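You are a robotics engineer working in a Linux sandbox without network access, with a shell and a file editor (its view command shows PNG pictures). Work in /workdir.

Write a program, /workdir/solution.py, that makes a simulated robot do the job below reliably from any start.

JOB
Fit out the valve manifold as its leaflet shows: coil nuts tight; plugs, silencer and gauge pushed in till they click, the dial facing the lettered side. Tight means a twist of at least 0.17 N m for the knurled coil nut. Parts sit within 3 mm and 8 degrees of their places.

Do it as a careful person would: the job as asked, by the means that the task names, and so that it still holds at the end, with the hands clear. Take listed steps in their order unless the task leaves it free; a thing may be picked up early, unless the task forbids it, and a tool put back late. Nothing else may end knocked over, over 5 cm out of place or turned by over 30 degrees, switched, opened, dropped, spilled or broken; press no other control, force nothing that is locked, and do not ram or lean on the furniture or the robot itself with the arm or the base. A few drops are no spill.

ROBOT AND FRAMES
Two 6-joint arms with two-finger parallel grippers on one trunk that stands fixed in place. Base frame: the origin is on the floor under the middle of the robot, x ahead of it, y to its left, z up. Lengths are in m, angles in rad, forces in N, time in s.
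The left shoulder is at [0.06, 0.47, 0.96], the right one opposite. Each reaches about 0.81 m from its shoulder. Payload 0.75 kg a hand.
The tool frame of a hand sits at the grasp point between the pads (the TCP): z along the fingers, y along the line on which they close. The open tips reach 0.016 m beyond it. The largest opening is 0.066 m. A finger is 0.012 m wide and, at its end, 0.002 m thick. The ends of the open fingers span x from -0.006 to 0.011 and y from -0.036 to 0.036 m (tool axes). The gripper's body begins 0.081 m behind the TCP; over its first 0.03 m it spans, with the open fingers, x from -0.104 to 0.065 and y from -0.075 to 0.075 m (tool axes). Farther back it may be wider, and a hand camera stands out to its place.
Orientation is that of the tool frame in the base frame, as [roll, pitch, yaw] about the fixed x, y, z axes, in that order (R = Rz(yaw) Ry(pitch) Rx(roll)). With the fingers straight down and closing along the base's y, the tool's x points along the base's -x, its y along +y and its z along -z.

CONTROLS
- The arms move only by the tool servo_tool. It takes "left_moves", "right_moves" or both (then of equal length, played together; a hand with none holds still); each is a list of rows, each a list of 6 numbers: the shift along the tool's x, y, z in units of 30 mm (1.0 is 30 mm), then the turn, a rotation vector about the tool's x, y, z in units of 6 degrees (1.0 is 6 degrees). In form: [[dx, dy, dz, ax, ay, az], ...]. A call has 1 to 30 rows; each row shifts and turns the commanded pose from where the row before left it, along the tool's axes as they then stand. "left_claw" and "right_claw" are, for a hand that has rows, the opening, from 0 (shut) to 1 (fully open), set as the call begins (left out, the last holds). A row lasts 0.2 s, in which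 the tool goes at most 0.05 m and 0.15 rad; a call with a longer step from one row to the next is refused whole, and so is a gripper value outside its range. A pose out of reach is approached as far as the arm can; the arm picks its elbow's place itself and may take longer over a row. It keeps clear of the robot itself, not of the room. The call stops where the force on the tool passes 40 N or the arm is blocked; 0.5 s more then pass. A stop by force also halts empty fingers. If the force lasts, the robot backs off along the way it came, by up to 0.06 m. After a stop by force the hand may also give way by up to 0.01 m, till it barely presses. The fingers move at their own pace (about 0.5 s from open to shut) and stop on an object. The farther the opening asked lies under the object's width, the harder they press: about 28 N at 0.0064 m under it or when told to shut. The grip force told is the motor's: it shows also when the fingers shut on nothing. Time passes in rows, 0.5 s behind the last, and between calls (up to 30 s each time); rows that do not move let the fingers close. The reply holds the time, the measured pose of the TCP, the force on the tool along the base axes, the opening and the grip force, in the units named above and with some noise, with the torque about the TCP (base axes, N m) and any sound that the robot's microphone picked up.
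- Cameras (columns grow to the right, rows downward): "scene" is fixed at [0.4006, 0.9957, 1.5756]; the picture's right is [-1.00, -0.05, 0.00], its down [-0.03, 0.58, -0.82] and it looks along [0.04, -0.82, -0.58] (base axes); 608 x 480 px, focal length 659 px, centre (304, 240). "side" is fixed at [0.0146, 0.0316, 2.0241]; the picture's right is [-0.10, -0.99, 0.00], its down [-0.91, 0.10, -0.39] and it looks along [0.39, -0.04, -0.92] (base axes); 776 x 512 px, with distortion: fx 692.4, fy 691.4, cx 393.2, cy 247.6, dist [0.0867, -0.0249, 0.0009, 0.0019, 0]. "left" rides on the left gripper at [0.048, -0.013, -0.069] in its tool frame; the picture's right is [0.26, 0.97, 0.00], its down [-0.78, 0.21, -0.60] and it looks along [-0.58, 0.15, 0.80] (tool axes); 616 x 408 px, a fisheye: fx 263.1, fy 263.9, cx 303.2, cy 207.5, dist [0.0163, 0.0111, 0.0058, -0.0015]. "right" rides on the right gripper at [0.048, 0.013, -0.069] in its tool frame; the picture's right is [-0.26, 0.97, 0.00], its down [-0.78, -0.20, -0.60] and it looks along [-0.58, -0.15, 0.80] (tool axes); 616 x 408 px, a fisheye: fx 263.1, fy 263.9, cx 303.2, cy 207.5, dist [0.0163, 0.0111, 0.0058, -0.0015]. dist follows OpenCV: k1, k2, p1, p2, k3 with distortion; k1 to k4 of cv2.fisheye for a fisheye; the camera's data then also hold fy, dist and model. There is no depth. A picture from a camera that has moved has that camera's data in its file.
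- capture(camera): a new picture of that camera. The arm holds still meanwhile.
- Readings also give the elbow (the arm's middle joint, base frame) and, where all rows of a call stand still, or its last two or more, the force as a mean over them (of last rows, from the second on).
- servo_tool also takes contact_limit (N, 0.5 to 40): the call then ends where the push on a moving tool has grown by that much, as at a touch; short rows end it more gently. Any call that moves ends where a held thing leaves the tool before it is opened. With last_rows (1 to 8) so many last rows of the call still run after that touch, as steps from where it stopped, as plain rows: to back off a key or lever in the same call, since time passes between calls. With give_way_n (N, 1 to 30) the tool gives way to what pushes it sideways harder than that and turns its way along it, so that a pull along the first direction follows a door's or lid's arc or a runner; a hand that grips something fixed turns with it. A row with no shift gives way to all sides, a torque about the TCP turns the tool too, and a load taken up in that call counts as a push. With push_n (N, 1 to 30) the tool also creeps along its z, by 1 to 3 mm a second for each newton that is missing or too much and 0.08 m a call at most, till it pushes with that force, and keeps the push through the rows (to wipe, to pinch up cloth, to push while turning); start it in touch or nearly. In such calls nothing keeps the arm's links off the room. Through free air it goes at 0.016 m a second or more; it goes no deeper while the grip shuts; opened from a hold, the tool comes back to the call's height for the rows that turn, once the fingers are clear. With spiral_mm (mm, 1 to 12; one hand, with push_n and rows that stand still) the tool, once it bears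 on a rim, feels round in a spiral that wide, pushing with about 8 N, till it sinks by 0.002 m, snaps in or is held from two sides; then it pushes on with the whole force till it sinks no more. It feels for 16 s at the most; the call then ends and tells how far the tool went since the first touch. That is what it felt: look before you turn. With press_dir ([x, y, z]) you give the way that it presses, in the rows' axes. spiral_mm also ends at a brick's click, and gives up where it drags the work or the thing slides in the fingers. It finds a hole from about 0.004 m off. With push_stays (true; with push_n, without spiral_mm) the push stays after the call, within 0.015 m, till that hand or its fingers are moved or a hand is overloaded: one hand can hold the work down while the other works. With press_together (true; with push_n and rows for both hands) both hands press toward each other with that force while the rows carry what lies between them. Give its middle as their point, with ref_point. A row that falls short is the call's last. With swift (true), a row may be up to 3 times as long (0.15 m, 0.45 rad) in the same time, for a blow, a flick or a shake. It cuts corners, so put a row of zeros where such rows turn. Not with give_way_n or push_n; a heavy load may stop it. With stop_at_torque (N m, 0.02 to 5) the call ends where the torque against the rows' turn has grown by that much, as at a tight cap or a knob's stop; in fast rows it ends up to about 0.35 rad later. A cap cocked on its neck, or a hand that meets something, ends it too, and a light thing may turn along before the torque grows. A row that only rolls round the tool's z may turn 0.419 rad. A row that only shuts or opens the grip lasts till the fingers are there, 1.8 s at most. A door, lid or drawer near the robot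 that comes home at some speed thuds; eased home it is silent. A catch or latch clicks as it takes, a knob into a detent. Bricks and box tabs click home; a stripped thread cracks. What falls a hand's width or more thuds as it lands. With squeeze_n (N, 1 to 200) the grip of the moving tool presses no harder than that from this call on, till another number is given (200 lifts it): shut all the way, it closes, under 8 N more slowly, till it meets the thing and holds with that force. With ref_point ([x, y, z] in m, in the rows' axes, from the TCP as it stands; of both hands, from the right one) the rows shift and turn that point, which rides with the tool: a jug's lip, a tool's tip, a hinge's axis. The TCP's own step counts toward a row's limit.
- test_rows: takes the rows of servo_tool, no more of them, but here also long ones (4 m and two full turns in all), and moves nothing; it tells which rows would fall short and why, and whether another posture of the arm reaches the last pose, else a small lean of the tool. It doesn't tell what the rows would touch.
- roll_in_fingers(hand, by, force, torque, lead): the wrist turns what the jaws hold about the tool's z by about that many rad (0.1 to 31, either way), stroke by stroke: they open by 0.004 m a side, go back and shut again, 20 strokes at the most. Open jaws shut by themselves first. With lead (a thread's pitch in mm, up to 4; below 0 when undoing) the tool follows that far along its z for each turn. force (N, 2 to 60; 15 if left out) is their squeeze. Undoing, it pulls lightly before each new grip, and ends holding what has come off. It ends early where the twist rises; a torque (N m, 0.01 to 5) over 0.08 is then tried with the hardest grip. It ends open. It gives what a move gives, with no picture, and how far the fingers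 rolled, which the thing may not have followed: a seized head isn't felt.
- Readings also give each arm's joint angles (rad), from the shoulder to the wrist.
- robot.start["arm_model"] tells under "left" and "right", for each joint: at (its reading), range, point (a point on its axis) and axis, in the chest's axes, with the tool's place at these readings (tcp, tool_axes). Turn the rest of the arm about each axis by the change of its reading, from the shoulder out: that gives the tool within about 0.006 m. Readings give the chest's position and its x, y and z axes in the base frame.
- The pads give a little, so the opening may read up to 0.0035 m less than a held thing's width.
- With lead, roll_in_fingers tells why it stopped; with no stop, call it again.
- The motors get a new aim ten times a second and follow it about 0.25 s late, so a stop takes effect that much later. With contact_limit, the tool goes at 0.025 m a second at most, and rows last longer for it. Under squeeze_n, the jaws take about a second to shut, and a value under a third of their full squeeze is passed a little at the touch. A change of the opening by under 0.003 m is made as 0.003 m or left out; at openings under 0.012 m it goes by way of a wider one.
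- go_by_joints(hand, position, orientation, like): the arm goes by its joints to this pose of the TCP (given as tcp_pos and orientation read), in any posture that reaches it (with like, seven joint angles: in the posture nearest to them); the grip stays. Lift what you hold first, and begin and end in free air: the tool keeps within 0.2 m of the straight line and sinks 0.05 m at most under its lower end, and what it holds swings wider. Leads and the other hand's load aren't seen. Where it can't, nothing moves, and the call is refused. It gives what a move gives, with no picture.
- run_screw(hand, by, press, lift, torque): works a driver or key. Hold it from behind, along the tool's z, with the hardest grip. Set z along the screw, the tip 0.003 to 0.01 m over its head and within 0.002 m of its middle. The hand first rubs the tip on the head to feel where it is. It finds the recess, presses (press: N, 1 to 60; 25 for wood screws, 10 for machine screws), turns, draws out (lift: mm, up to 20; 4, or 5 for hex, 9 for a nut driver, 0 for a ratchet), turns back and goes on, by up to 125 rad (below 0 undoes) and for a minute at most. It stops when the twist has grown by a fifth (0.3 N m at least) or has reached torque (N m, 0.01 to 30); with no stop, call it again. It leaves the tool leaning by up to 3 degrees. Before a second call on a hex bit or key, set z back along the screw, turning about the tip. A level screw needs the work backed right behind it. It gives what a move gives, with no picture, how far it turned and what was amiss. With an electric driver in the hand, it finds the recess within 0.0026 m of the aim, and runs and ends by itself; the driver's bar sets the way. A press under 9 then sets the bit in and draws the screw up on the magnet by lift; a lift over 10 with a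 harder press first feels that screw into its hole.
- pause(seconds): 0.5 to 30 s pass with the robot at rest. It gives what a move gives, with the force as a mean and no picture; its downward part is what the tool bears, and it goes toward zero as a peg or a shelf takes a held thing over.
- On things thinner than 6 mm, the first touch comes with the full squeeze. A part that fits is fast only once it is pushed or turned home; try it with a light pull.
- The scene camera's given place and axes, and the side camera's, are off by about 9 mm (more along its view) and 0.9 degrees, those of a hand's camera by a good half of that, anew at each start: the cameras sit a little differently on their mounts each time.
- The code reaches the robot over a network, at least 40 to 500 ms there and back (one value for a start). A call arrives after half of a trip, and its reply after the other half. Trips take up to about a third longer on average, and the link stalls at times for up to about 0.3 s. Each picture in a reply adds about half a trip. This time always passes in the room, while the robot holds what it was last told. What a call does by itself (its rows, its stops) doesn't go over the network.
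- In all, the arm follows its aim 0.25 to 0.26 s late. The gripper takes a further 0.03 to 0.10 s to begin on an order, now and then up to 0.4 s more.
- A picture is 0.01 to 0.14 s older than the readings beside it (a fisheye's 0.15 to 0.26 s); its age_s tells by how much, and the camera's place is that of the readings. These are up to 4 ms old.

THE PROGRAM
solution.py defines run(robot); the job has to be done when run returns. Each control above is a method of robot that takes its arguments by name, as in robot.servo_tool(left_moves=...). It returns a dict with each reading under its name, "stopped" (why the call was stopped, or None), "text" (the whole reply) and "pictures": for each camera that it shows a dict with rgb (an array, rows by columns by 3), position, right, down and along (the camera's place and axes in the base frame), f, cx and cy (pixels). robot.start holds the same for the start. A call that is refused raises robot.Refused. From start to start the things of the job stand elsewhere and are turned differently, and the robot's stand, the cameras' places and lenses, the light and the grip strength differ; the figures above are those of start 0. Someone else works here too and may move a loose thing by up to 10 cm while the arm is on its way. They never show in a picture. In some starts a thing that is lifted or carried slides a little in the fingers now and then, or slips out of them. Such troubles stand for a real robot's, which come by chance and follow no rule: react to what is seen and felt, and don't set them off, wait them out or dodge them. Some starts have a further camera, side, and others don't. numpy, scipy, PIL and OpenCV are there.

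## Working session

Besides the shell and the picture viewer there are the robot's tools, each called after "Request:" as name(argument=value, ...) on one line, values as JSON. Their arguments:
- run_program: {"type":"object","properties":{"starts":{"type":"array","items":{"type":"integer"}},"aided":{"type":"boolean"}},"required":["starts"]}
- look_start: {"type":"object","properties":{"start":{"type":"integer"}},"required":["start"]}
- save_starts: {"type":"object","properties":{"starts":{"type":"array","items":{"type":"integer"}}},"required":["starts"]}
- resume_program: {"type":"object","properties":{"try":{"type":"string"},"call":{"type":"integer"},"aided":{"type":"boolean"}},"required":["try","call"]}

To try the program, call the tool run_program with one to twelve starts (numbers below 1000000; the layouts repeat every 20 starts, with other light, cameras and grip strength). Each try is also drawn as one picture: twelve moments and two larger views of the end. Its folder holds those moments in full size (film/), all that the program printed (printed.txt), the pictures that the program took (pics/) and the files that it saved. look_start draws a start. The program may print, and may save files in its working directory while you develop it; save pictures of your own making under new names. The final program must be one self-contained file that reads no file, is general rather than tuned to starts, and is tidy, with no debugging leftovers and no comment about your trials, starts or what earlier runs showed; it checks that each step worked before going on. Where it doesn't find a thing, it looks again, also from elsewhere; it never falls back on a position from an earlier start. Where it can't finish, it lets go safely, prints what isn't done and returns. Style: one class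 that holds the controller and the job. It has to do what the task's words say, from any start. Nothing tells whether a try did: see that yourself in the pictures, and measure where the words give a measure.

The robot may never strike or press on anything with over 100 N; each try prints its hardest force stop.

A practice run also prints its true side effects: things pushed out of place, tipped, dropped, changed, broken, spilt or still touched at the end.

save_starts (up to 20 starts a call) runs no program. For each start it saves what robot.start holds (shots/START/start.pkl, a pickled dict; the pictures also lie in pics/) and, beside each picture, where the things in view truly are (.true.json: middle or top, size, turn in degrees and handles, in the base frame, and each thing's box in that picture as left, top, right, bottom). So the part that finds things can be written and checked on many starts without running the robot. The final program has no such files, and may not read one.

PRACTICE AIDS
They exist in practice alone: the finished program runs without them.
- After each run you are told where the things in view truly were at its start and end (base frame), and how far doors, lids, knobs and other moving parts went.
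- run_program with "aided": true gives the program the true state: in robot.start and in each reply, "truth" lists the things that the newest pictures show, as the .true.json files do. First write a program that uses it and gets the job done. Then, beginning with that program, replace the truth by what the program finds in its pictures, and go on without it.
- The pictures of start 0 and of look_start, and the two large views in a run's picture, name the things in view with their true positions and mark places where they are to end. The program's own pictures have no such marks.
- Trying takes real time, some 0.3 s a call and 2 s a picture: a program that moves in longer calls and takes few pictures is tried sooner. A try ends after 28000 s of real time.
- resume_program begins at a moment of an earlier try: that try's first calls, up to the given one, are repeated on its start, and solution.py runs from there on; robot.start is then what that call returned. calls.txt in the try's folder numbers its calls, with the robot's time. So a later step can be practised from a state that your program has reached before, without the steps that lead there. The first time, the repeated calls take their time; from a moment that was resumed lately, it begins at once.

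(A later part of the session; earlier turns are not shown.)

```bash
cd /workdir/runs; for d in 011*; do echo == $d; grep -v "^absorb\|^mount" $d/printed.txt | sed -n 10,200p | cut -c1-200; done
```

```text
== 011_start2
CHECKPOINT a call 9
 [22.3] r servo 4 {'right_claw': 1.0} p [509.5 -70.  895.6] sl [ -2 -37   8   2  -2  -4] F [11 10 -1] w 66.1 
 [25.9] r servo 14  p [496.  -34.8 832.8] sl [ 0 13 -5  7  4 -9] F [2 2 4] w 66.1 
fit005 manifold sup 0.78 877 [547.37 -32.31 746.2 ] [ 0.   -0.76 -0.36]
slide miss [148.16   5.51  -0.55   0.     0.    -7.78]
 [28.0] r servo 3  p [505.7 -35.2 812. ] sl [ -5   5 -13  -3   2  -3] F [-10 -12   4] w 66.1 
settle [4.2  0.52 2.5 ] [-0.12  0.19 -0.51]
 [29.1] r servo 2  p [508.4 -33.2 819.1] sl [ -3 -44  13  -9  -8   7] F [ 3  5 -5] w 66.1 
settle [-2.14  2.58 -1.6 ] [-0.17  0.12  0.61]
 [30.3] r servo 2  p [508.4 -34.1 818.1] sl [ -2 -40  15 -11  -4   8] F [10 15 -5] w 66.1 
 [32.0] r servo 4  p [517.5 -38.6 804.7] sl [  2  14 -19   6   4  -6] F [-11 -11   4] w 66.1 
 [33.3] r servo 2 {'right_claw': 0.0} p [517.8 -36.5 804.7] sl [ 0  5  1  2  3 -3] F [-2 -1  5] w 58.5 
 [34.9] r servo 4  p [489.7 -40.9 804.6] sl [ 53 -45  33  22  -7   0] F [30 14 -9] w 58.5 
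   miss [-6.83  3.08] pull [-17.1   -0.71] rot [-0.03 -0.32 -0.8 ]
 [36.4] r servo 4  p [459.6 -41.5 804.9] sl [ 56 -38  23  34  -4  -5] F [28 11 -8] w 58.5 
   miss [-5.04  2.57] pull [-18.6   -0.67] rot [-0.14 -0.54 -0.34]
 [38.0] r servo 4  p [426.3 -41.6 804.8] sl [ 55 -31  11  38  -1 -10] F [26 15 -8] w 58.5 
   miss [-1.76  1.55] pull [-19.02  -0.4 ] rot [ 0.07 -0.45  0.1 ]
 [39.6] r servo 4  p [395.2 -41.5 804.6] sl [ 57 -38  23  44  -5 -15] F [26 12 -2] w 58.5 
   miss [-3.95  0.14] pull [-20.45  -0.94] rot [ 0.06 -0.82 -0.06]
 [41.1] r servo 4  p [371.7 -41.7 804.6] sl [ 56 -37  23  43 -10 -15] F [25 12 -3] w 58.5 
   miss [-1.99 -0.45] pull [-21.25  -1.4 ] rot [-0.01 -0.72  0.06]
 [42.5] r servo 3  p [371.5 -42.2 804.5] sl [  0 -11  -4   3   2  -3] F [-3 -5  1] w 58.5 
 [43.8] r servo 2 {'right_claw': 1.0} p [372.8 -42.2 805.4] sl [  1 -11  -3  10   0  -6] F [-2 -5  0] w 66.1 
 [45.0] r servo 2  p [354.4 -43.6 832.1] sl [  7 -37   9   9   3 -13] F [ 5 11 -5] w 66.1 
 [46.5] r servo 4 {'right_claw': 1.0} p [353.9 -44.1 832.3] sl [  2 -32   8  -1  -1  -4] F [ 4 10 -6] w 66.1 
 [48.9] r servo 8  p [350.8 -43.1 833.7] sl [-2 12  0  1 -1 -4] F [1 2 4] w 66.1 
fit006 manifold sup 0.72 889 [403.69 -39.57 745.13] [-0.13 -0.54 -0.18]
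slide miss [ 4.35 -1.95 -1.75  0.    0.   -1.61]
 [51.1] r servo 4 {'right_claw': 1.0} p [350.1 -43.9 832. ] sl [-2  7 -1  2 -1 -4] F [0 1 4] w 66.1 
 [53.5] r servo 8  p [351.3 -43.5 832. ] sl [-5  8  5  0 -8  0] F [0 2 3] w 66.1 
fit007 manifold sup 0.71 877 [402.56 -39.8  744.02] [-0.07 -0.33 -0.03]
slide miss [   1.88 -106.08   -2.28    0.      0.     -0.33]
 [55.7] r servo 4  p [364.6 -43.3 814.9] sl [-1  7 -4 -4 -9  2] F [-5 -9  3] w 66.1 
settle [-0.74 -0.32  0.37] [ 0.16 -0.07  0.23]
 [57.0] r servo 3  p [372.8 -41.9 802.5] sl [ -2   2   3  -5 -10   4] F [ -4 -10   4] w 66.1 
 [58.4] r servo 2 {'right_claw': 0.0} p [373.3 -43.  802.3] sl [-1  3  0 -3 -5  2] F [-4 -2  8] w 58.5 
 [59.6] r servo 4  p [375.1 -38.4 802.5] sl [  62   69 -158   45   23  -54] F [ 7 16  1] w 58.5 stopped in row 3 (right hand): the force on the tool passed its limit at 40 N (the readings are from aft
 [60.9] r servo 3  p [374.9 -38.4 802.6] sl [  0 -13   1  -1  -3   0] F [ 9 16 -8] w 58.5 
 [62.3] r servo 2 {'right_claw': 1.0} p [374.6 -39.8 802.5] sl [  0 -11  -3  -2  -5  -3] F [ 6 10 -3] w 66.1 
 [63.4] r servo 2  p [354.5 -41.9 834.8] sl [  5 -20  -1  -2   1  10] F [ 5 11 -6] w 66.1 
 [65.0] r servo 4 {'right_claw': 1.0} p [354.1 -42.4 834.9] sl [  3 -19  -2  -5  -1   7] F [ 5 11 -5] w 66.1 
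 [67.2] r servo 7  p [351.6 -40.2 835.4] sl [ 0 22 -3 -5 -6  8] F [0 2 4] w 66.1 
fit008 manifold sup 0.74 885 [403.17 -36.39 743.27] [-0.12 -0.2   0.02]
slide miss [   2.74 -102.38   -2.54    0.      0.      0.7 ]
 [69.3] r servo 4  p [362.9 -43.9 812. ] sl [ -1  11 -18 -12  -9  11] F [-6 -9  4] w 66.1 
settle [ 2.91 -4.46  0.91] [ 0.61  0.52 -0.26]
 [70.4] r servo 2  p [365.1 -38.5 814.2] sl [ 1  5 -3  2 -7 -9] F [ -4 -10   1] w 66.1 
settle [-0.24  0.89  0.38] [-0.02 -0.26  0.45]
 [71.8] r servo 3  p [373.5 -39.4 802.1] sl [-3  6 -9  9 -2 -7] F [ -5 -10   4] w 66.1 
 [73.2] r servo 2 {'right_claw': 0.0} p [373.7 -39.6 802. ] sl [-2  5 -5  2 -3 -5] F [ -6 -11   5] w 58.5 
 [74.4] r servo 4  p [376.2 -32.3 802.3] sl [  60   61 -145   50   17  -65] F [10 21 -2] w 58.5 stopped in row 3 (right hand): the force on the tool passed its limit at 40 N (the readings are from aft
 [75.8] r servo 3  p [376.  -32.4 802.3] sl [  0 -11  -3   1   2  -1] F [10 19 -8] w 58.5 
 [77.1] r servo 2 {'right_claw': 1.0} p [376.1 -34.4 802.4] sl [  3 -10  -2  -9  -6  13] F [ 4  9 -3] w 66.1 
 [78.3] r servo 2  p [355.6 -37.  834.3] sl [  5 -22   1  -5  -6   5] F [ 6 12 -5] w 66.1 
 [79.8] r servo 4 {'right_claw': 1.0} p [355.  -37.7 834.1] sl [  2 -20  -3  -3  -4   3] F [ 5 10 -6] w 66.1 
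 [82.0] r servo 7  p [353.1 -37.9 834.4] sl [  2  29 -20   0  -4  -4] F [1 2 5] w 66.1 
fit009 manifold sup 0.74 891 [402.41 -31.28 743.09] [-0.1  -0.22  0.96]
slide miss [  1.96 -97.29  -2.78   0.     0.    17.03]
 [84.2] r servo 4  p [363.  -37.6 811. ] sl [ -4   5 -13   1  -8  -5] F [ -5 -10   3] w 66.1 
settle [ 2.69 -2.62  1.99] [ 0.49  0.02 -0.51]
 [85.4] r servo 2  p [366.  -34.  814.4] sl [  2 -37   3  -6  -6   7] F [ 1  4 -4] w 66.1 
settle [-1.73  0.87  0.97] [-0.07  0.2   0.02]
 [86.6] r servo 2  p [365.5 -35.2 813.2] sl [  6 -36   8  -2   0   2] F [ 5  8 -6] w 66.1 
 [87.9] r servo 3  p [371.3 -31.6 804.6] sl [-7  7  1 -2 -9 -2] F [ -5 -10   3] w 66.1 
 [89.3] r servo 2 {'right_claw': 0.0} p [373.  -34.8 803.9] sl [  3   6   4 -10 -16   5] F [ -9 -15   8] w 58.5 
 [90.5] r servo 4  p [376.4 -26.7 802.3] sl [  60   58 -147   53   26  -53] F [12 25 -4] w 58.5 stopped in row 3 (right hand): the force on the tool passed its limit at 40 N (the readings are from aft
 [91.9] r servo 3  p [375.8 -27.1 802.6] sl [  0  -6 -14  10  14  -8] F [ 12  24 -11] w 58.5 
 [93.0] r servo 2 {'right_claw': 1.0} p [374.5 -30.4 802.2] sl [  0  -3 -10  -8 -10   2] F [ 6 15 -6] w 66.1 
 [94.2] r servo 2  p [353.2 -34.  838.2] sl [  4 -10  -5  -7  -7   4] F [ 4 11 -5] w 66.1 
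 [95.7] r servo 4 {'right_claw': 1.0} p [352.8 -34.4 838.2] sl [ 2 -9 -7 -6 -7  4] F [ 5 11 -4] w 66.1 
 [97.9] r servo 7  p [353.  -32.2 837.5] sl [ -4  31  -9 -13 -16  13] F [-2 -5  2] w 66.1 
fit010 manifold sup 0.76 907 [401.58 -25.28 742.47] [-0.07 -0.1   1.97]
slide miss [  1.4  -91.24  -3.     0.     0.    34.53]
 [100.1] r servo 4  p [363.3 -31.7 811.4] sl [ -2   7 -12   0  -5  -4] F [-3 -9  4] w 66.1 
settle [ 1.61 -2.14  1.74] [0.29 0.02 0.08]
 [101.2] r servo 2  p [365.1 -29.5 813.6] sl [  1 -35  -7   6   1   0] F [ 0  0 -6] w 66.1 
settle [-1.23  0.02  1.14] [-0.22 -0.09 -0.25]
 [102.6] r servo 3  p [372.2 -29.6 802.6] sl [ 0 10 -8 -6 -2  2] F [ -6 -10   3] w 66.1 
 [103.9] r servo 2 {'right_claw': 0.0} p [372.5 -29.5 802.5] sl [ 0  7 -5 -5 -2  2] F [-7 -9  5] w 58.5 
 [105.2] r servo 4  p [375.6 -21.9 802. ] sl [  60   61 -148   48   23  -48] F [12 23 -3] w 58.5 stopped in row 3 (right hand): the force on the tool passed its limit at 40 N (the readings are from af
 [106.6] r servo 3  p [375.2 -22.1 802.2] sl [ 0 -8 -8  5  8 -3] F [ 12  20 -11] w 58.5 
 [107.9] r servo 2 {'right_claw': 1.0} p [374.3 -25.  802.1] sl [  1  -5 -10  -6  -9   1] F [ 6 12 -4] w 66.1 
 [109.0] r servo 2  p [352.7 -29.  835.8] sl [  2 -17  -4  -3 -10  -1] F [ 5 12 -5] w 66.1 
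 [110.6] r servo 4 {'right_claw': 1.0} p [352.2 -29.5 835.7] sl [  2 -15  -6  -4  -6  -1] F [ 6 11 -5] w 66.1 
 [112.8] r servo 7  p [351.7 -26.  835.4] sl [  0  26  -7 -10 -10   9] F [0 2 5] w 66.1 
fit011 manifold sup 0.75 895 [400.16 -20.74 742.53] [-0.09 -0.15  3.18]
slide miss [ -0.12 -86.7   -3.15   0.     0.    55.61]
 [115.1] r servo 4  p [359.4 -30.  808.3] sl [-3  6 -5 -6 -4  2] F [-4 -5  4] w 66.1 
settle [ 5.57 -4.06  2.87] [ 0.58  0.5  -0.3 ]
 [116.2] r servo 2  p [362.8 -29.  812. ] sl [  0 -36  -8  -5  -6   4] F [ 0 -2 -6] w 66.1 
settle [ 0.59 -3.2   1.78] [ 0.67  0.12 -0.46]
 [117.4] r servo 2  p [362.6 -25.8 814.3] sl [  3 -34  -7   1  -5   5] F [ 4  8 -6] w 66.1 
 [118.7] r servo 3  p [370.1 -29.1 802.7] sl [  0  17 -21   0  -2   3] F [ -5 -10   3] w 66.1 
 [120.0] r servo 2 {'right_claw': 0.0} p [369.5 -26.5 802.2] sl [-2  5 -2  3  3  0] F [-2 -4  2] w 58.5 
 [121.3] r servo 4  p [370.5 -25.3 802.2] sl [  60   74 -170   37   16  -33] F [0 6 6] w 58.5 stopped in row 3 (right hand): the force on the tool passed its limit at 40 N (the readings are from after
 [122.7] r servo 3  p [370.5 -25.4 802.2] sl [  0 -11  -5   6   5  -5] F [ 2 10  1] w 58.5 
 [124.0] r servo 2 {'right_claw': 1.0} p [370.6 -24.9 802.5] sl [ 1 -9 -7  3  5  2] F [ 1  4 -2] w 66.1 
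 [125.2] r servo 2  p [349.7 -24.2 834.1] sl [  0 -27   6   5   3  -6] F [ 5 12 -5] w 66.1 
 [126.7] r servo 4 {'right_claw': 1.0} p [349.4 -24.7 834.2] sl [  0 -26   5   2  -1  -5] F [ 5 11 -5] w 66.1 
 [128.9] r servo 7  p [352.1 -27.7 834. ] sl [-1 15  5  2 -8 -3] F [1 2 4] w 66.1 
fit012 manifold sup 0.74 889 [399.63 -21.01 742.32] [-0.07 -0.07  3.24]
slide miss [ -0.51 -86.96  -3.25   0.     0.    56.58]
 [131.1] r servo 4  p [362.  -27.2 815. ] sl [-2 12 -9 -4 -8  2] F [ -5 -10   2] w 66.1 
settle [-0.92 -1.13 -0.94] [ 0.1  -0.04 -0.32]
 [132.7] r servo 4  p [369.3 -27.1 801.7] sl [ -2  13 -18   2   3   2] F [ -6 -11   5] w 66.1 
 [134.1] r servo 2 {'right_claw': 0.0} p [369.5 -25.8 801.7] sl [-2  6 -1  1  1  4] F [ -7 -14   6] w 58.5 
 [135.3] r servo 4  p [371.6 -21.1 801.6] sl [  60   74 -174   55   39  -56] F [ 7 16  0] w 58.5 stopped in row 3 (right hand): the force on the tool passed its limit at 40 N (the readings are from af
 [136.6] r servo 3  p [371.5 -21.3 801.6] sl [  1 -10  -5   2   6  -2] F [ 8 19 -5] w 58.5 
 [138.0] r servo 2 {'right_claw': 1.0} p [371.4 -22.5 801.8] sl [ 2 -8 -7 -2 -1  2] F [ 5 11 -4] w 66.1 
 [139.1] r servo 2  p [350.1 -26.  832.7] sl [  2 -23  -2   0  -2   6] F [ 6 11 -6] w 66.1 
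Traceback (most recent call last):
  File "solution.py", line 955, in run
    try: _run(r)
         ~~~~^^^
  File "solution.py", line 940, in run
    ManifoldFitter(robot).work()
    ~~~~~~~~~~~~~~~~~~~~~~~~~~^^
  File "solution.py", line 933, in work
    self.slide_manifold(right, upright([0.40, 0.066, home[2, 3]], 0))
    ~~~~~~~~~~~~~~~~~~~^^^^^^^^^^^^^^^^^^^^^^^^^^^^^^^^^^^^^^^^^^^^^^
  File "solution.py", line 917, in slide_manifold
    raise Trouble("the manifold doesn't slide to its place")
<run_path>.Trouble: the manifold doesn't slide to its place
Traceback (most recent call last):
  File "solution.py", line 955, in run
    try: _run(r)
         ~~~~^^^
  File "solution.py", line 940, in run
    ManifoldFitter(robot).work()
    ~~~~~~~~~~~~~~~~~~~~~~~~~~^^
  File "solution.py", line 933, in work
    self.slide_manifold(right, upright([0.40, 0.066, home[2, 3]], 0))
    ~~~~~~~~~~~~~~~~~~~^^^^^^^^^^^^^^^^^^^^^^^^^^^^^^^^^^^^^^^^^^^^^^
  File "solution.py", line 917, in slide_manifold
    raise Trouble("the manifold doesn't slide to its place")
<run_path>.Trouble: the manifold doesn't slide to its place

== 011_start6
CHECKPOINT a call 9
 [25.0] r servo 4 {'right_claw': 1.0} p [489.4 -84.  918.1] sl [ -2 -33   3  -4   0  -4] F [10 10 -1] w 65.9 
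 [28.9] r servo 14  p [514.9 -36.5 834.1] sl [  2  -2  24  -8 -16   6] F [1 4 4] w 65.9 
fit005 manifold sup 0.78 826 [564.87 -33.63 748.51] [ 0.08 -0.48 -0.18]
slide miss [166.13   6.93  -0.74   0.     0.    -3.62]
 [31.6] r servo 3  p [523.5 -36.8 812. ] sl [ -5   3 -14  -4  -1  -1] F [-10 -12   3] w 65.9 
settle [ 5.81 -0.35  3.91] [ 0.17  0.38 -0.71]
 [32.9] r servo 2  p [527.7 -35.5 818.2] sl [ -2 -45   1   2   4   2] F [ 9 10 -5] w 65.9 
settle [-1.22  0.94  1.25] [-0.12 -0.36  0.01]
 [34.5] r servo 2  p [526.1 -36.8 817.7] sl [ -1 -39   7   0   4  -1] F [ 8  9 -5] w 65.9 
 [36.1] r servo 3  p [534.2 -36.8 806.1] sl [-2  9 -9  1 -2 -6] F [-11 -14   3] w 65.9 
 [37.7] r servo 2 {'right_claw': 0.0} p [534.9 -36.  805.9] sl [-1  4  4 -4 -6  1] F [-10 -11   3] w 58.6 
 [39.7] r servo 4  p [505.  -42.9 806.1] sl [ 51 -36  16  29   3  -8] F [28 12 -8] w 58.6 
   miss [-5.09  5.5 ] pull [-16.06   0.3 ] rot [-0.07 -0.28 -0.96]
 [41.5] r servo 4  p [474.9 -43.6 806.4] sl [ 58 -34  16  25  -1   3] F [29 15 -8] w 58.6 
   miss [-5.11  4.87] pull [-17.26   1.11] rot [-0.12 -0.11 -0.58]
 [43.4] r servo 4  p [443.  -42.5 806.3] sl [ 58 -33  14  31  -3  -1] F [26 12 -7] w 58.6 
   miss [-3.28  2.53] pull [-18.13   1.48] rot [-0.02 -0.24 -0.24]
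 [45.1] r servo 4  p [412.2 -41.5 806.8] sl [ 61 -35  22  30  -6   5] F [27 13 -8] w 58.6 
   miss [-4.29  0.16] pull [-19.71   0.93] rot [ 0.15 -0.28  0.08]
 [47.4] r servo 4  p [353.  -29.1 801.1] sl [  8 -36  14   8  -3   0] F [1 0 1] w 0.0 stopped in row 4 (right hand): the held thing left the tool; the commanded pose is now the measured one
 [48.9] r servo 3  p [352.4 -29.4 800.9] sl [  0 -11   0  -5  -2   8] F [ 1  2 -3] w 0.0 
 [50.7] r servo 2 {'right_claw': 1.0} p [352.  -29.4 800.9] sl [  1 -11   0 -11  -1   6] F [ 1  1 -2] w 65.9 
 [52.1] r servo 2  p [333.2 -29.9 832.4] sl [  3 -26   6   8   5  -7] F [ 5 12 -6] w 65.9 
 [53.9] r servo 4 {'right_claw': 1.0} p [332.3 -30.2 832.5] sl [  1 -24   3   2   1  -2] F [ 4 10 -5] w 65.9 
 [56.6] r servo 8  p [329.9 -30.8 838.3] sl [ 0 16  2  1 -4 -1] F [0 2 3] w 65.9 
fit006 manifold sup 0.83 920 [443.5  -38.21 747.12] [ 0.03 -0.   -0.2 ]
slide miss [45.69  2.27 -0.96  0.    0.   -3.61]
 [60.7] r servo 9  p [403.8 -42.4 815.3] sl [ -3   8 -15   0   1  -7] F [ -6 -10   4] w 65.9 
settle [ 3.4  -1.13  1.3 ] [-0.04  0.37 -0.01]
 [62.1] r servo 2  p [406.1 -40.1 818.5] sl [-3  7 -3 -4  2 -1] F [ -6 -11   2] w 65.9 
settle [-0.38  1.18 -0.02] [-0.16 -0.05 -0.14]
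 [63.6] r servo 3  p [414.7 -40.4 807.5] sl [-2  7 -3 -3 -5  6] F [ -7 -11   4] w 65.9 
 [65.3] r servo 2 {'right_claw': 0.0} p [415.1 -41.4 807.2] sl [ 0  8 -5 -3 -4  5] F [-6 -8  6] w 58.6 
 [67.2] r servo 4  p [386.5 -46.3 807.5] sl [ 53 -36  22  23  -1   1] F [24 12 -9] w 58.6 
   miss [-6.34  3.11] pull [-16.91  -0.53] rot [-0.03 -0.19 -0.68]
 [69.5] r servo 4  p [348.3 -34.8 802.7] sl [  4 -34   8   7  -2  -8] F [ 0 -2  0] w 0.0 stopped in row 4 (right hand): the held thing left the tool; the commanded pose is now the measured one
 [71.1] r servo 3  p [348.  -34.  802.4] sl [  0 -12  -1   1   5   0] F [ 1  4 -3] w 0.0 
 [72.9] r servo 2 {'right_claw': 1.0} p [348.  -34.1 802.5] sl [  0 -12   0   0  -1  -1] F [ 2  6 -2] w 65.9 
 [74.3] r servo 2  p [328.8 -35.4 833.3] sl [  5 -24   3   2   6  -2] F [ 5 11 -5] w 65.9 
 [76.2] r servo 4 {'right_claw': 1.0} p [328.3 -35.9 833.6] sl [  2 -23   1   2   0  -3] F [ 4 10 -5] w 65.9 
 [78.8] r servo 8  p [324.9 -34.1 838.7] sl [  0  15   8  -5 -11   6] F [1 2 4] w 65.9 
fit007 manifold sup 0.77 879 [418.11 -42.79 747.12] [ 0.03 -0.35 -1.24]
slide miss [ 19.26  -2.39  -1.52   0.     0.   -20.57]
 [82.8] r servo 7  p [377.8 -44.9 816.6] sl [-5  6 -6 -8 -6  4] F [ -6 -10   3] w 65.9 
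settle [1.84 0.4  0.01] [ 0.02  0.18 -0.49]
 [84.2] r servo 2  p [380.5 -45.6 817.6] sl [  0 -33  -5  -5  -4  10] F [ 1  3 -5] w 65.9 
settle [-0.98 -0.25  0.74] [-0.04  0.04 -0.15]
 [85.8] r servo 3  p [387.5 -44.4 806. ] sl [-4  7 -8  4  0 -5] F [ -5 -11   3] w 65.9 
 [87.4] r servo 2 {'right_claw': 0.0} p [388.2 -45.6 805.2] sl [ 0  6 -6  2 -2 -5] F [-5 -9  4] w 58.6 
 [89.3] r servo 4  p [369.6 -46.3 804.1] sl [ 47 -35  11  20  -9  -5] F [19  7 -7] w 58.3 
   miss [-0.58  2.46] pull [-14.82   2.21] rot [-0.18  0.08  0.56]
 [90.8] r servo 3  p [374.9 -46.  805.9] sl [  8 -13   5  14   4  -1] F [ 6  2 -6] w 58.3 
 [92.4] r servo 2 {'right_claw': 1.0} p [373.3 -46.  805.4] sl [  1 -13   5  -4  -1  -4] F [3 4 0] w 65.9 
 [94.0] r servo 2  p [349.9 -46.5 831.3] sl [ -3 -34   4   1  -1 -14] F [ 6 11 -5] w 65.9 
 [95.7] r servo 4 {'right_claw': 1.0} p [348.9 -47.5 831.4] sl [ -3 -29   2  -5  -3  -2] F [ 4  9 -6] w 65.9 
 [98.3] r servo 8  p [353.7 -46.6 835.6] sl [-4 13  4 -6 -7  5] F [0 2 4] w 65.9 
fit008 manifold sup 0.75 837 [406.   -43.04 746.72] [ 0.07 -0.2  -0.46]
slide miss [ 7.54 -2.53 -1.66  0.    0.   -7.25]
 [101.0] r servo 4 {'right_claw': 1.0} p [353.3 -47.2 834.4] sl [-2  7  2 -6 -5  6] F [0 1 3] w 65.9 
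 [103.6] r servo 8  p [354.2 -47.3 833.6] sl [-4  9  4 -6 -7  0] F [1 1 4] w 65.9 
fit009 manifold sup 0.75 831 [405.53 -43.04 746.2 ] [ 0.08 -0.07 -0.36]
slide miss [   5.42 -109.18   -1.74    0.      0.     -6.44]
 [106.4] r servo 4  p [366.2 -45.6 815.9] sl [ -5   2  -1  -8 -13   5] F [ -6 -10   4] w 65.9 
settle [1.84 0.32 0.7 ] [ 0.33  0.13 -0.05]
 [107.9] r servo 2  p [366.6 -46.8 814.6] sl [ -2 -33  -1   1   7   2] F [ 4 12 -5] w 65.9 
settle [ 2.25 -0.89  1.96] [-0.27  0.12 -0.33]
 [109.3] r servo 2  p [366.6 -47.3 816. ] sl [ -1 -31 -12   0   5  -1] F [-1 -2 -7] w 65.9 
 [110.9] r servo 3  p [376.5 -45.6 807.1] sl [ 0  9 -4 -7 -4 10] F [ -6 -10   4] w 65.9 
 [112.4] r servo 2 {'right_claw': 0.0} p [377.  -45.9 806.8] sl [ 1  6 -1 -5 -7  4] F [-6 -7  7] w 58.6 
 [114.0] r servo 4  p [380.8 -38.1 805.2] sl [  62   48 -125   48    1  -53] F [12 25 -5] w 58.6 stopped in row 3 (right hand): the force on the tool passed its limit at 40 N (the readings are from af
 [115.6] r servo 3  p [380.2 -38.3 805.4] sl [  2  -4 -14   4  17  -2] F [13 24 -9] w 58.6 
 [116.9] r servo 2 {'right_claw': 1.0} p [378.3 -41.7 805. ] sl [  3   1 -14 -11  -5   3] F [ 6 14 -5] w 65.9 
 [118.3] r servo 2  p [359.2 -45.1 841.1] sl [  7 -11  -3  -2  -7   4] F [ 5 11 -5] w 65.9 
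 [120.1] r servo 4 {'right_claw': 1.0} p [358.2 -45.4 841.4] sl [  1  -9  -3  -6 -10   6] F [ 5 10 -5] w 65.9 
 [122.5] r servo 7  p [356.9 -41.6 843.3] sl [  0  35 -10  -4 -12   6] F [1 2 4] w 65.9 
fit010 manifold sup 0.8 808 [404.77 -37.02 745.82] [-0.02  0.07  0.57]
slide miss [   4.94 -102.97   -1.67    0.      0.      9.8 ]
 [125.3] r servo 4  p [364.  -43.3 813.6] sl [ -7   5 -14  -5 -13   1] F [-5 -9  4] w 65.9 
settle [ 4.6  -2.89  1.4 ] [ 0.71  0.24 -0.3 ]
 [126.9] r servo 2  p [367.6 -40.9 815.8] sl [  0 -35  -6  -6  -2   1] F [ 1  3 -6] w 65.9 
settle [ 0.39 -0.52  1.7 ] [-0.    0.15 -0.25]
 [128.5] r servo 3  p [375.6 -40.8 806. ] sl [ -1  10 -10  -1  -1   6] F [-5 -9  3] w 65.9 
 [130.1] r servo 2 {'right_claw': 0.0} p [376.  -40.1 805.8] sl [-1  4  1 -4 -5  5] F [ -9 -16   4] w 58.6 
 [131.7] r servo 4  p [378.8 -35.9 805.1] sl [  65   64 -150   49   15  -54] F [ 7 16  0] w 58.6 stopped in row 3 (right hand): the force on the tool passed its limit at 40 N (the readings are from af
 [133.4] r servo 3  p [378.7 -36.  805.1] sl [  1 -11  -1  -3   1   3] F [ 8 17 -5] w 58.6 
 [134.9] r servo 2 {'right_claw': 1.0} p [378.1 -37.2 805.1] sl [  2  -9  -3 -10  -2   5] F [ 5 11 -3] w 65.9 
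 [136.2] r servo 2  p [357.5 -39.9 836.7] sl [  4 -21   1  -4  -6   6] F [ 5 11 -5] w 65.9 
 [138.0] r servo 4 {'right_claw': 1.0} p [357.1 -40.6 836.7] sl [  2 -20  -2  -3  -7   3] F [ 5 10 -6] w 65.9 
 [140.4] r servo 7  p [355.2 -38.8 839.2] sl [  2  25  -3 -16 -10  21] F [0 3 4] w 65.9 
fit011 manifold sup 0.76 823 [405.8  -33.32 745.99] [-0.02 -0.02  0.5 ]
slide miss [  5.78 -99.3   -1.67   0.     0.     8.8 ]
 [143.1] r servo 4  p [366.6 -39.4 814.3] sl [ -4   7 -18   5  -2  -3] F [-4 -8  5] w 65.9 
settle [ 2.76 -2.73  1.93] [ 0.27 -0.07 -0.37]
 [144.5] r servo 2  p [368.3 -35.6 817.2] sl [-2  3  2 -3 -2 -4] F [ -5 -10   2] w 65.9 
settle [-0.3   1.07  0.45] [0.06 0.11 0.28]
 [146.1] r servo 3  p [376.2 -36.1 805.2] sl [-2  5 -4 -4 -4 -2] F [-5 -9  4] w 65.9 
 [147.7] r servo 2 {'right_claw': 0.0} p [376.9 -36.4 805.2] sl [-1  4 -2 -5 -6  0] F [ -8 -14   6] w 58.6 
 [149.2] r servo 4  p [379.4 -31.4 805.1] sl [  65   67 -154   51   21  -54] F [ 9 18  0] w 58.6 stopped in row 3 (right hand): the force on the tool passed its limit at 40 N (the readings are from af
 [150.7] r servo 3  p [379.2 -31.5 805.2] sl [ 1 -9 -5  1  6 -1] F [10 19 -5] w 58.6 
 [152.1] r servo 2 {'right_claw': 1.0} p [378.5 -33.6 804.9] sl [  2  -6 -12  -1   0  -2] F [ 6 13 -3] w 65.9 
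 [153.5] r servo 2  p [358.7 -35.9 837.2] sl [  6 -20   1  -5  -1   4] F [ 6 12 -5] w 65.9 
 [155.3] r servo 4 {'right_claw': 1.0} p [358.2 -36.2 837.4] sl [  2 -19   0  -6  -2   5] F [ 6 10 -5] w 65.9 
 [157.7] r servo 7  p [356.  -34.3 840.1] sl [ 1 29 -9 -6 -6 10] F [1 2 4] w 65.9 
fit012 manifold sup 0.76 821 [406.47 -28.64 746.31] [ 0.01 -0.02  0.74]
slide miss [  6.44 -94.65  -1.57   0.     0.    12.93]
 [160.6] r servo 4  p [365.8 -35.3 813.2] sl [ -4   5 -16  -7  -7   7] F [ -4 -10   4] w 65.9 
settle [ 4.8  -3.11  2.12] [ 0.56  0.41 -0.5 ]
 [162.1] r servo 2  p [368.1 -32.5 815.9] sl [ -3 -36  -8  -1  -4   0] F [-2  0 -5] w 65.9 
settle [ 1.32 -0.32  1.3 ] [ 0.04 -0.03 -0.1 ]
 [163.7] r servo 3  p [376.5 -31.  806.9] sl [ -4   6  -1  -3 -10  -5] F [ -5 -10   3] w 65.9 
 [165.3] r servo 2 {'right_claw': 0.0} p [376.9 -31.8 806.6] sl [-1  5  0 -5 -9 -1] F [ -8 -12   6] w 58.6 
 [166.8] r servo 4  p [380.6 -24.  805.8] sl [  66   61 -146   53   26  -46] F [12 24 -3] w 58.6 stopped in row 3 (right hand): the force on the tool passed its limit at 40 N (the readings are from af
 [168.4] r servo 3  p [380.4 -24.2 805.8] sl [  0 -11  -3   0   2   0] F [15 27 -9] w 58.6 
 [170.0] r servo 2 {'right_claw': 1.0} p [378.5 -27.8 805.2] sl [  1  -4 -15  -8  -1   1] F [ 7 15 -6] w 65.9 
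 [171.4] r servo 2  p [358.2 -31.6 839.3] sl [  6 -13  -5  -4  -3   2] F [ 5 11 -4] w 65.9 
 [173.2] r servo 4 {'right_claw': 1.0} p [357.7 -32.6 839. ] sl [  2 -12  -9  -3  -5   1] F [ 6 11 -6] w 65.9 
 [175.7] r servo 7  p [357.4 -26.1 841.9] sl [ -1  29  -1 -16 -13  11] F [0 2 4] w 65.9 
fit013 manifold sup 0.78 821 [403.9  -24.36 746.13] [-0.12  0.02  2.2 ]
slide miss [  3.95 -90.2   -1.49   0.     0.    38.44]
 [178.8] r servo 4  p [364.3 -31.5 813.7] sl [-4  6 -2  0 -4  4] F [0 2 4] w 65.9 
settle [ 3.84 -2.72  2.2 ] [ 0.38  0.15 -0.6 ]
 [180.3] r servo 2  p [365.6 -31.1 815.8] sl [ -2 -35  -9   1  -5   5] F [-1 -1 -5] w 65.9 
settle [ 1.5  -2.37  1.23] [ 0.56  0.14 -0.17]
 [181.7] r servo 2  p [366.  -30.5 816.4] sl [ -2 -34  -9  -1  -9   2] F [-1  0 -6] w 65.9 
 [183.3] r servo 3  p [374.6 -28.1 807.8] sl [-3 11 -8  2 -6  3] F [ -5 -10   3] w 65.9 
 [184.9] r servo 2 {'right_claw': 0.0} p [375.2 -28.2 807.7] sl [-1  7 -5  2 -5  4] F [ -6 -12   4] w 58.6 
 [186.4] r servo 4  p [378.5 -21.6 806.1] sl [  64   62 -150   49   23  -43] F [12 24 -3] w 58.6 stopped in row 3 (right hand): the force on the tool passed its limit at 40 N (the readings are from af
 [188.0] r servo 3  p [378.2 -21.7 806.1] sl [  0 -10  -5   4   5  -3] F [11 16 -8] w 58.6 
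 [189.6] r servo 2 {'right_claw': 1.0} p [376.6 -24.7 805.4] sl [  1  -4 -16  -6   0   0] F [ 5 11 -4] w 65.9 
 [190.9] r servo 2  p [355.9 -27.3 840.4] sl [  3 -17   3  -5 -11   2] F [ 5 12 -4] w 65.9 
 [192.7] r servo 4 {'right_claw': 1.0} p [355.2 -27.9 840.6] sl [  2 -15   1  -7  -7   4] F [ 4 11 -5] w 65.9 
 [195.1] r servo 7  p [356.8 -24.6 841.9] sl [ -1  28  -2 -10  -7  12] F [0 2 4] w 65.9 
fit014 manifold sup 0.79 812 [404.1  -18.96 746.09] [-0.07  0.01  2.66]
slide miss [  4.12 -84.87  -1.48   0.     0.    46.45]
 [197.9] r servo 4  p [365.8 -26.6 816.2] sl [ -1  12 -17  -4  -2  -2] F [-5 -8  4] w 65.9 
settle [ 1.32 -2.9   0.84] [0.19 0.18 0.2 ]
 [199.3] r servo 2  p [366.7 -24.1 816.7] sl [ 4  7 -8 -3  5 -5] F [ -4 -12   2] w 65.9 
settle [ 0.17 -0.44  0.97] [-0.06  0.06  0.02]
 [200.9] r servo 3  p [374.  -23.2 805.9] sl [ -3   6  -2 -10 -12  12] F [ -5 -11   3] w 65.9 
 [202.5] r servo 2 {'right_claw': 0.0} p [374.5 -22.7 806. ] sl [-3  4  1  0 -7  0] F [-6 -9  5] w 58.6 
 [204.0] r servo 4  p [377.9 -16.5 805.5] sl [  63   70 -162   59   32  -56] F [10 22 -1] w 58.6 stopped in row 3 (right hand): the force on the tool passed its limit at 40 N (the readings are from af
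 [205.6] r servo 3  p [377.7 -16.7 805.4] sl [  1 -10  -4  -2   4   2] F [11 19 -8] w 58.6 
 [207.1] r servo 2 {'right_claw': 1.0} p [376.6 -19.2 805.3] sl [  3  -5 -10 -14  -2  10] F [ 5 12 -4] w 65.9 
 [208.6] r servo 2  p [356.1 -23.2 838.9] sl [  6 -14  -8  -4   1   9] F [ 6 12 -6] w 65.9 
Traceback (most recent call last):
  File "solution.py", line 955, in run
    try: _run(r)
         ~~~~^^^
  File "solution.py", line 940, in run
    ManifoldFitter(robot).work()
    ~~~~~~~~~~~~~~~~~~~~~~~~~~^^
  File "solution.py", line 933, in work
    self.slide_manifold(right, upright([0.40, 0.066, home[2, 3]], 0))
    ~~~~~~~~~~~~~~~~~~~^^^^^^^^^^^^^^^^^^^^^^^^^^^^^^^^^^^^^^^^^^^^^^
  File "solution.py", line 917, in slide_manifold
    raise Trouble("the manifold doesn't slide to its place")
<run_path>.Trouble: the manifold doesn't slide to its place
Traceback (most recent call last):
  File "solution.py", line 955, in run
    try: _run(r)
         ~~~~^^^
  File "solution.py", line 940, in run
    ManifoldFitter(robot).work()
    ~~~~~~~~~~~~~~~~~~~~~~~~~~^^
  File "solution.py", line 933, in work
    self.slide_manifold(right, upright([0.40, 0.066, home[2, 3]], 0))
    ~~~~~~~~~~~~~~~~~~~^^^^^^^^^^^^^^^^^^^^^^^^^^^^^^^^^^^^^^^^^^^^^^
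  File "solution.py", line 917, in slide_manifold
    raise Trouble("the manifold doesn't slide to its place")
<run_path>.Trouble: the manifold doesn't slide to its place
```

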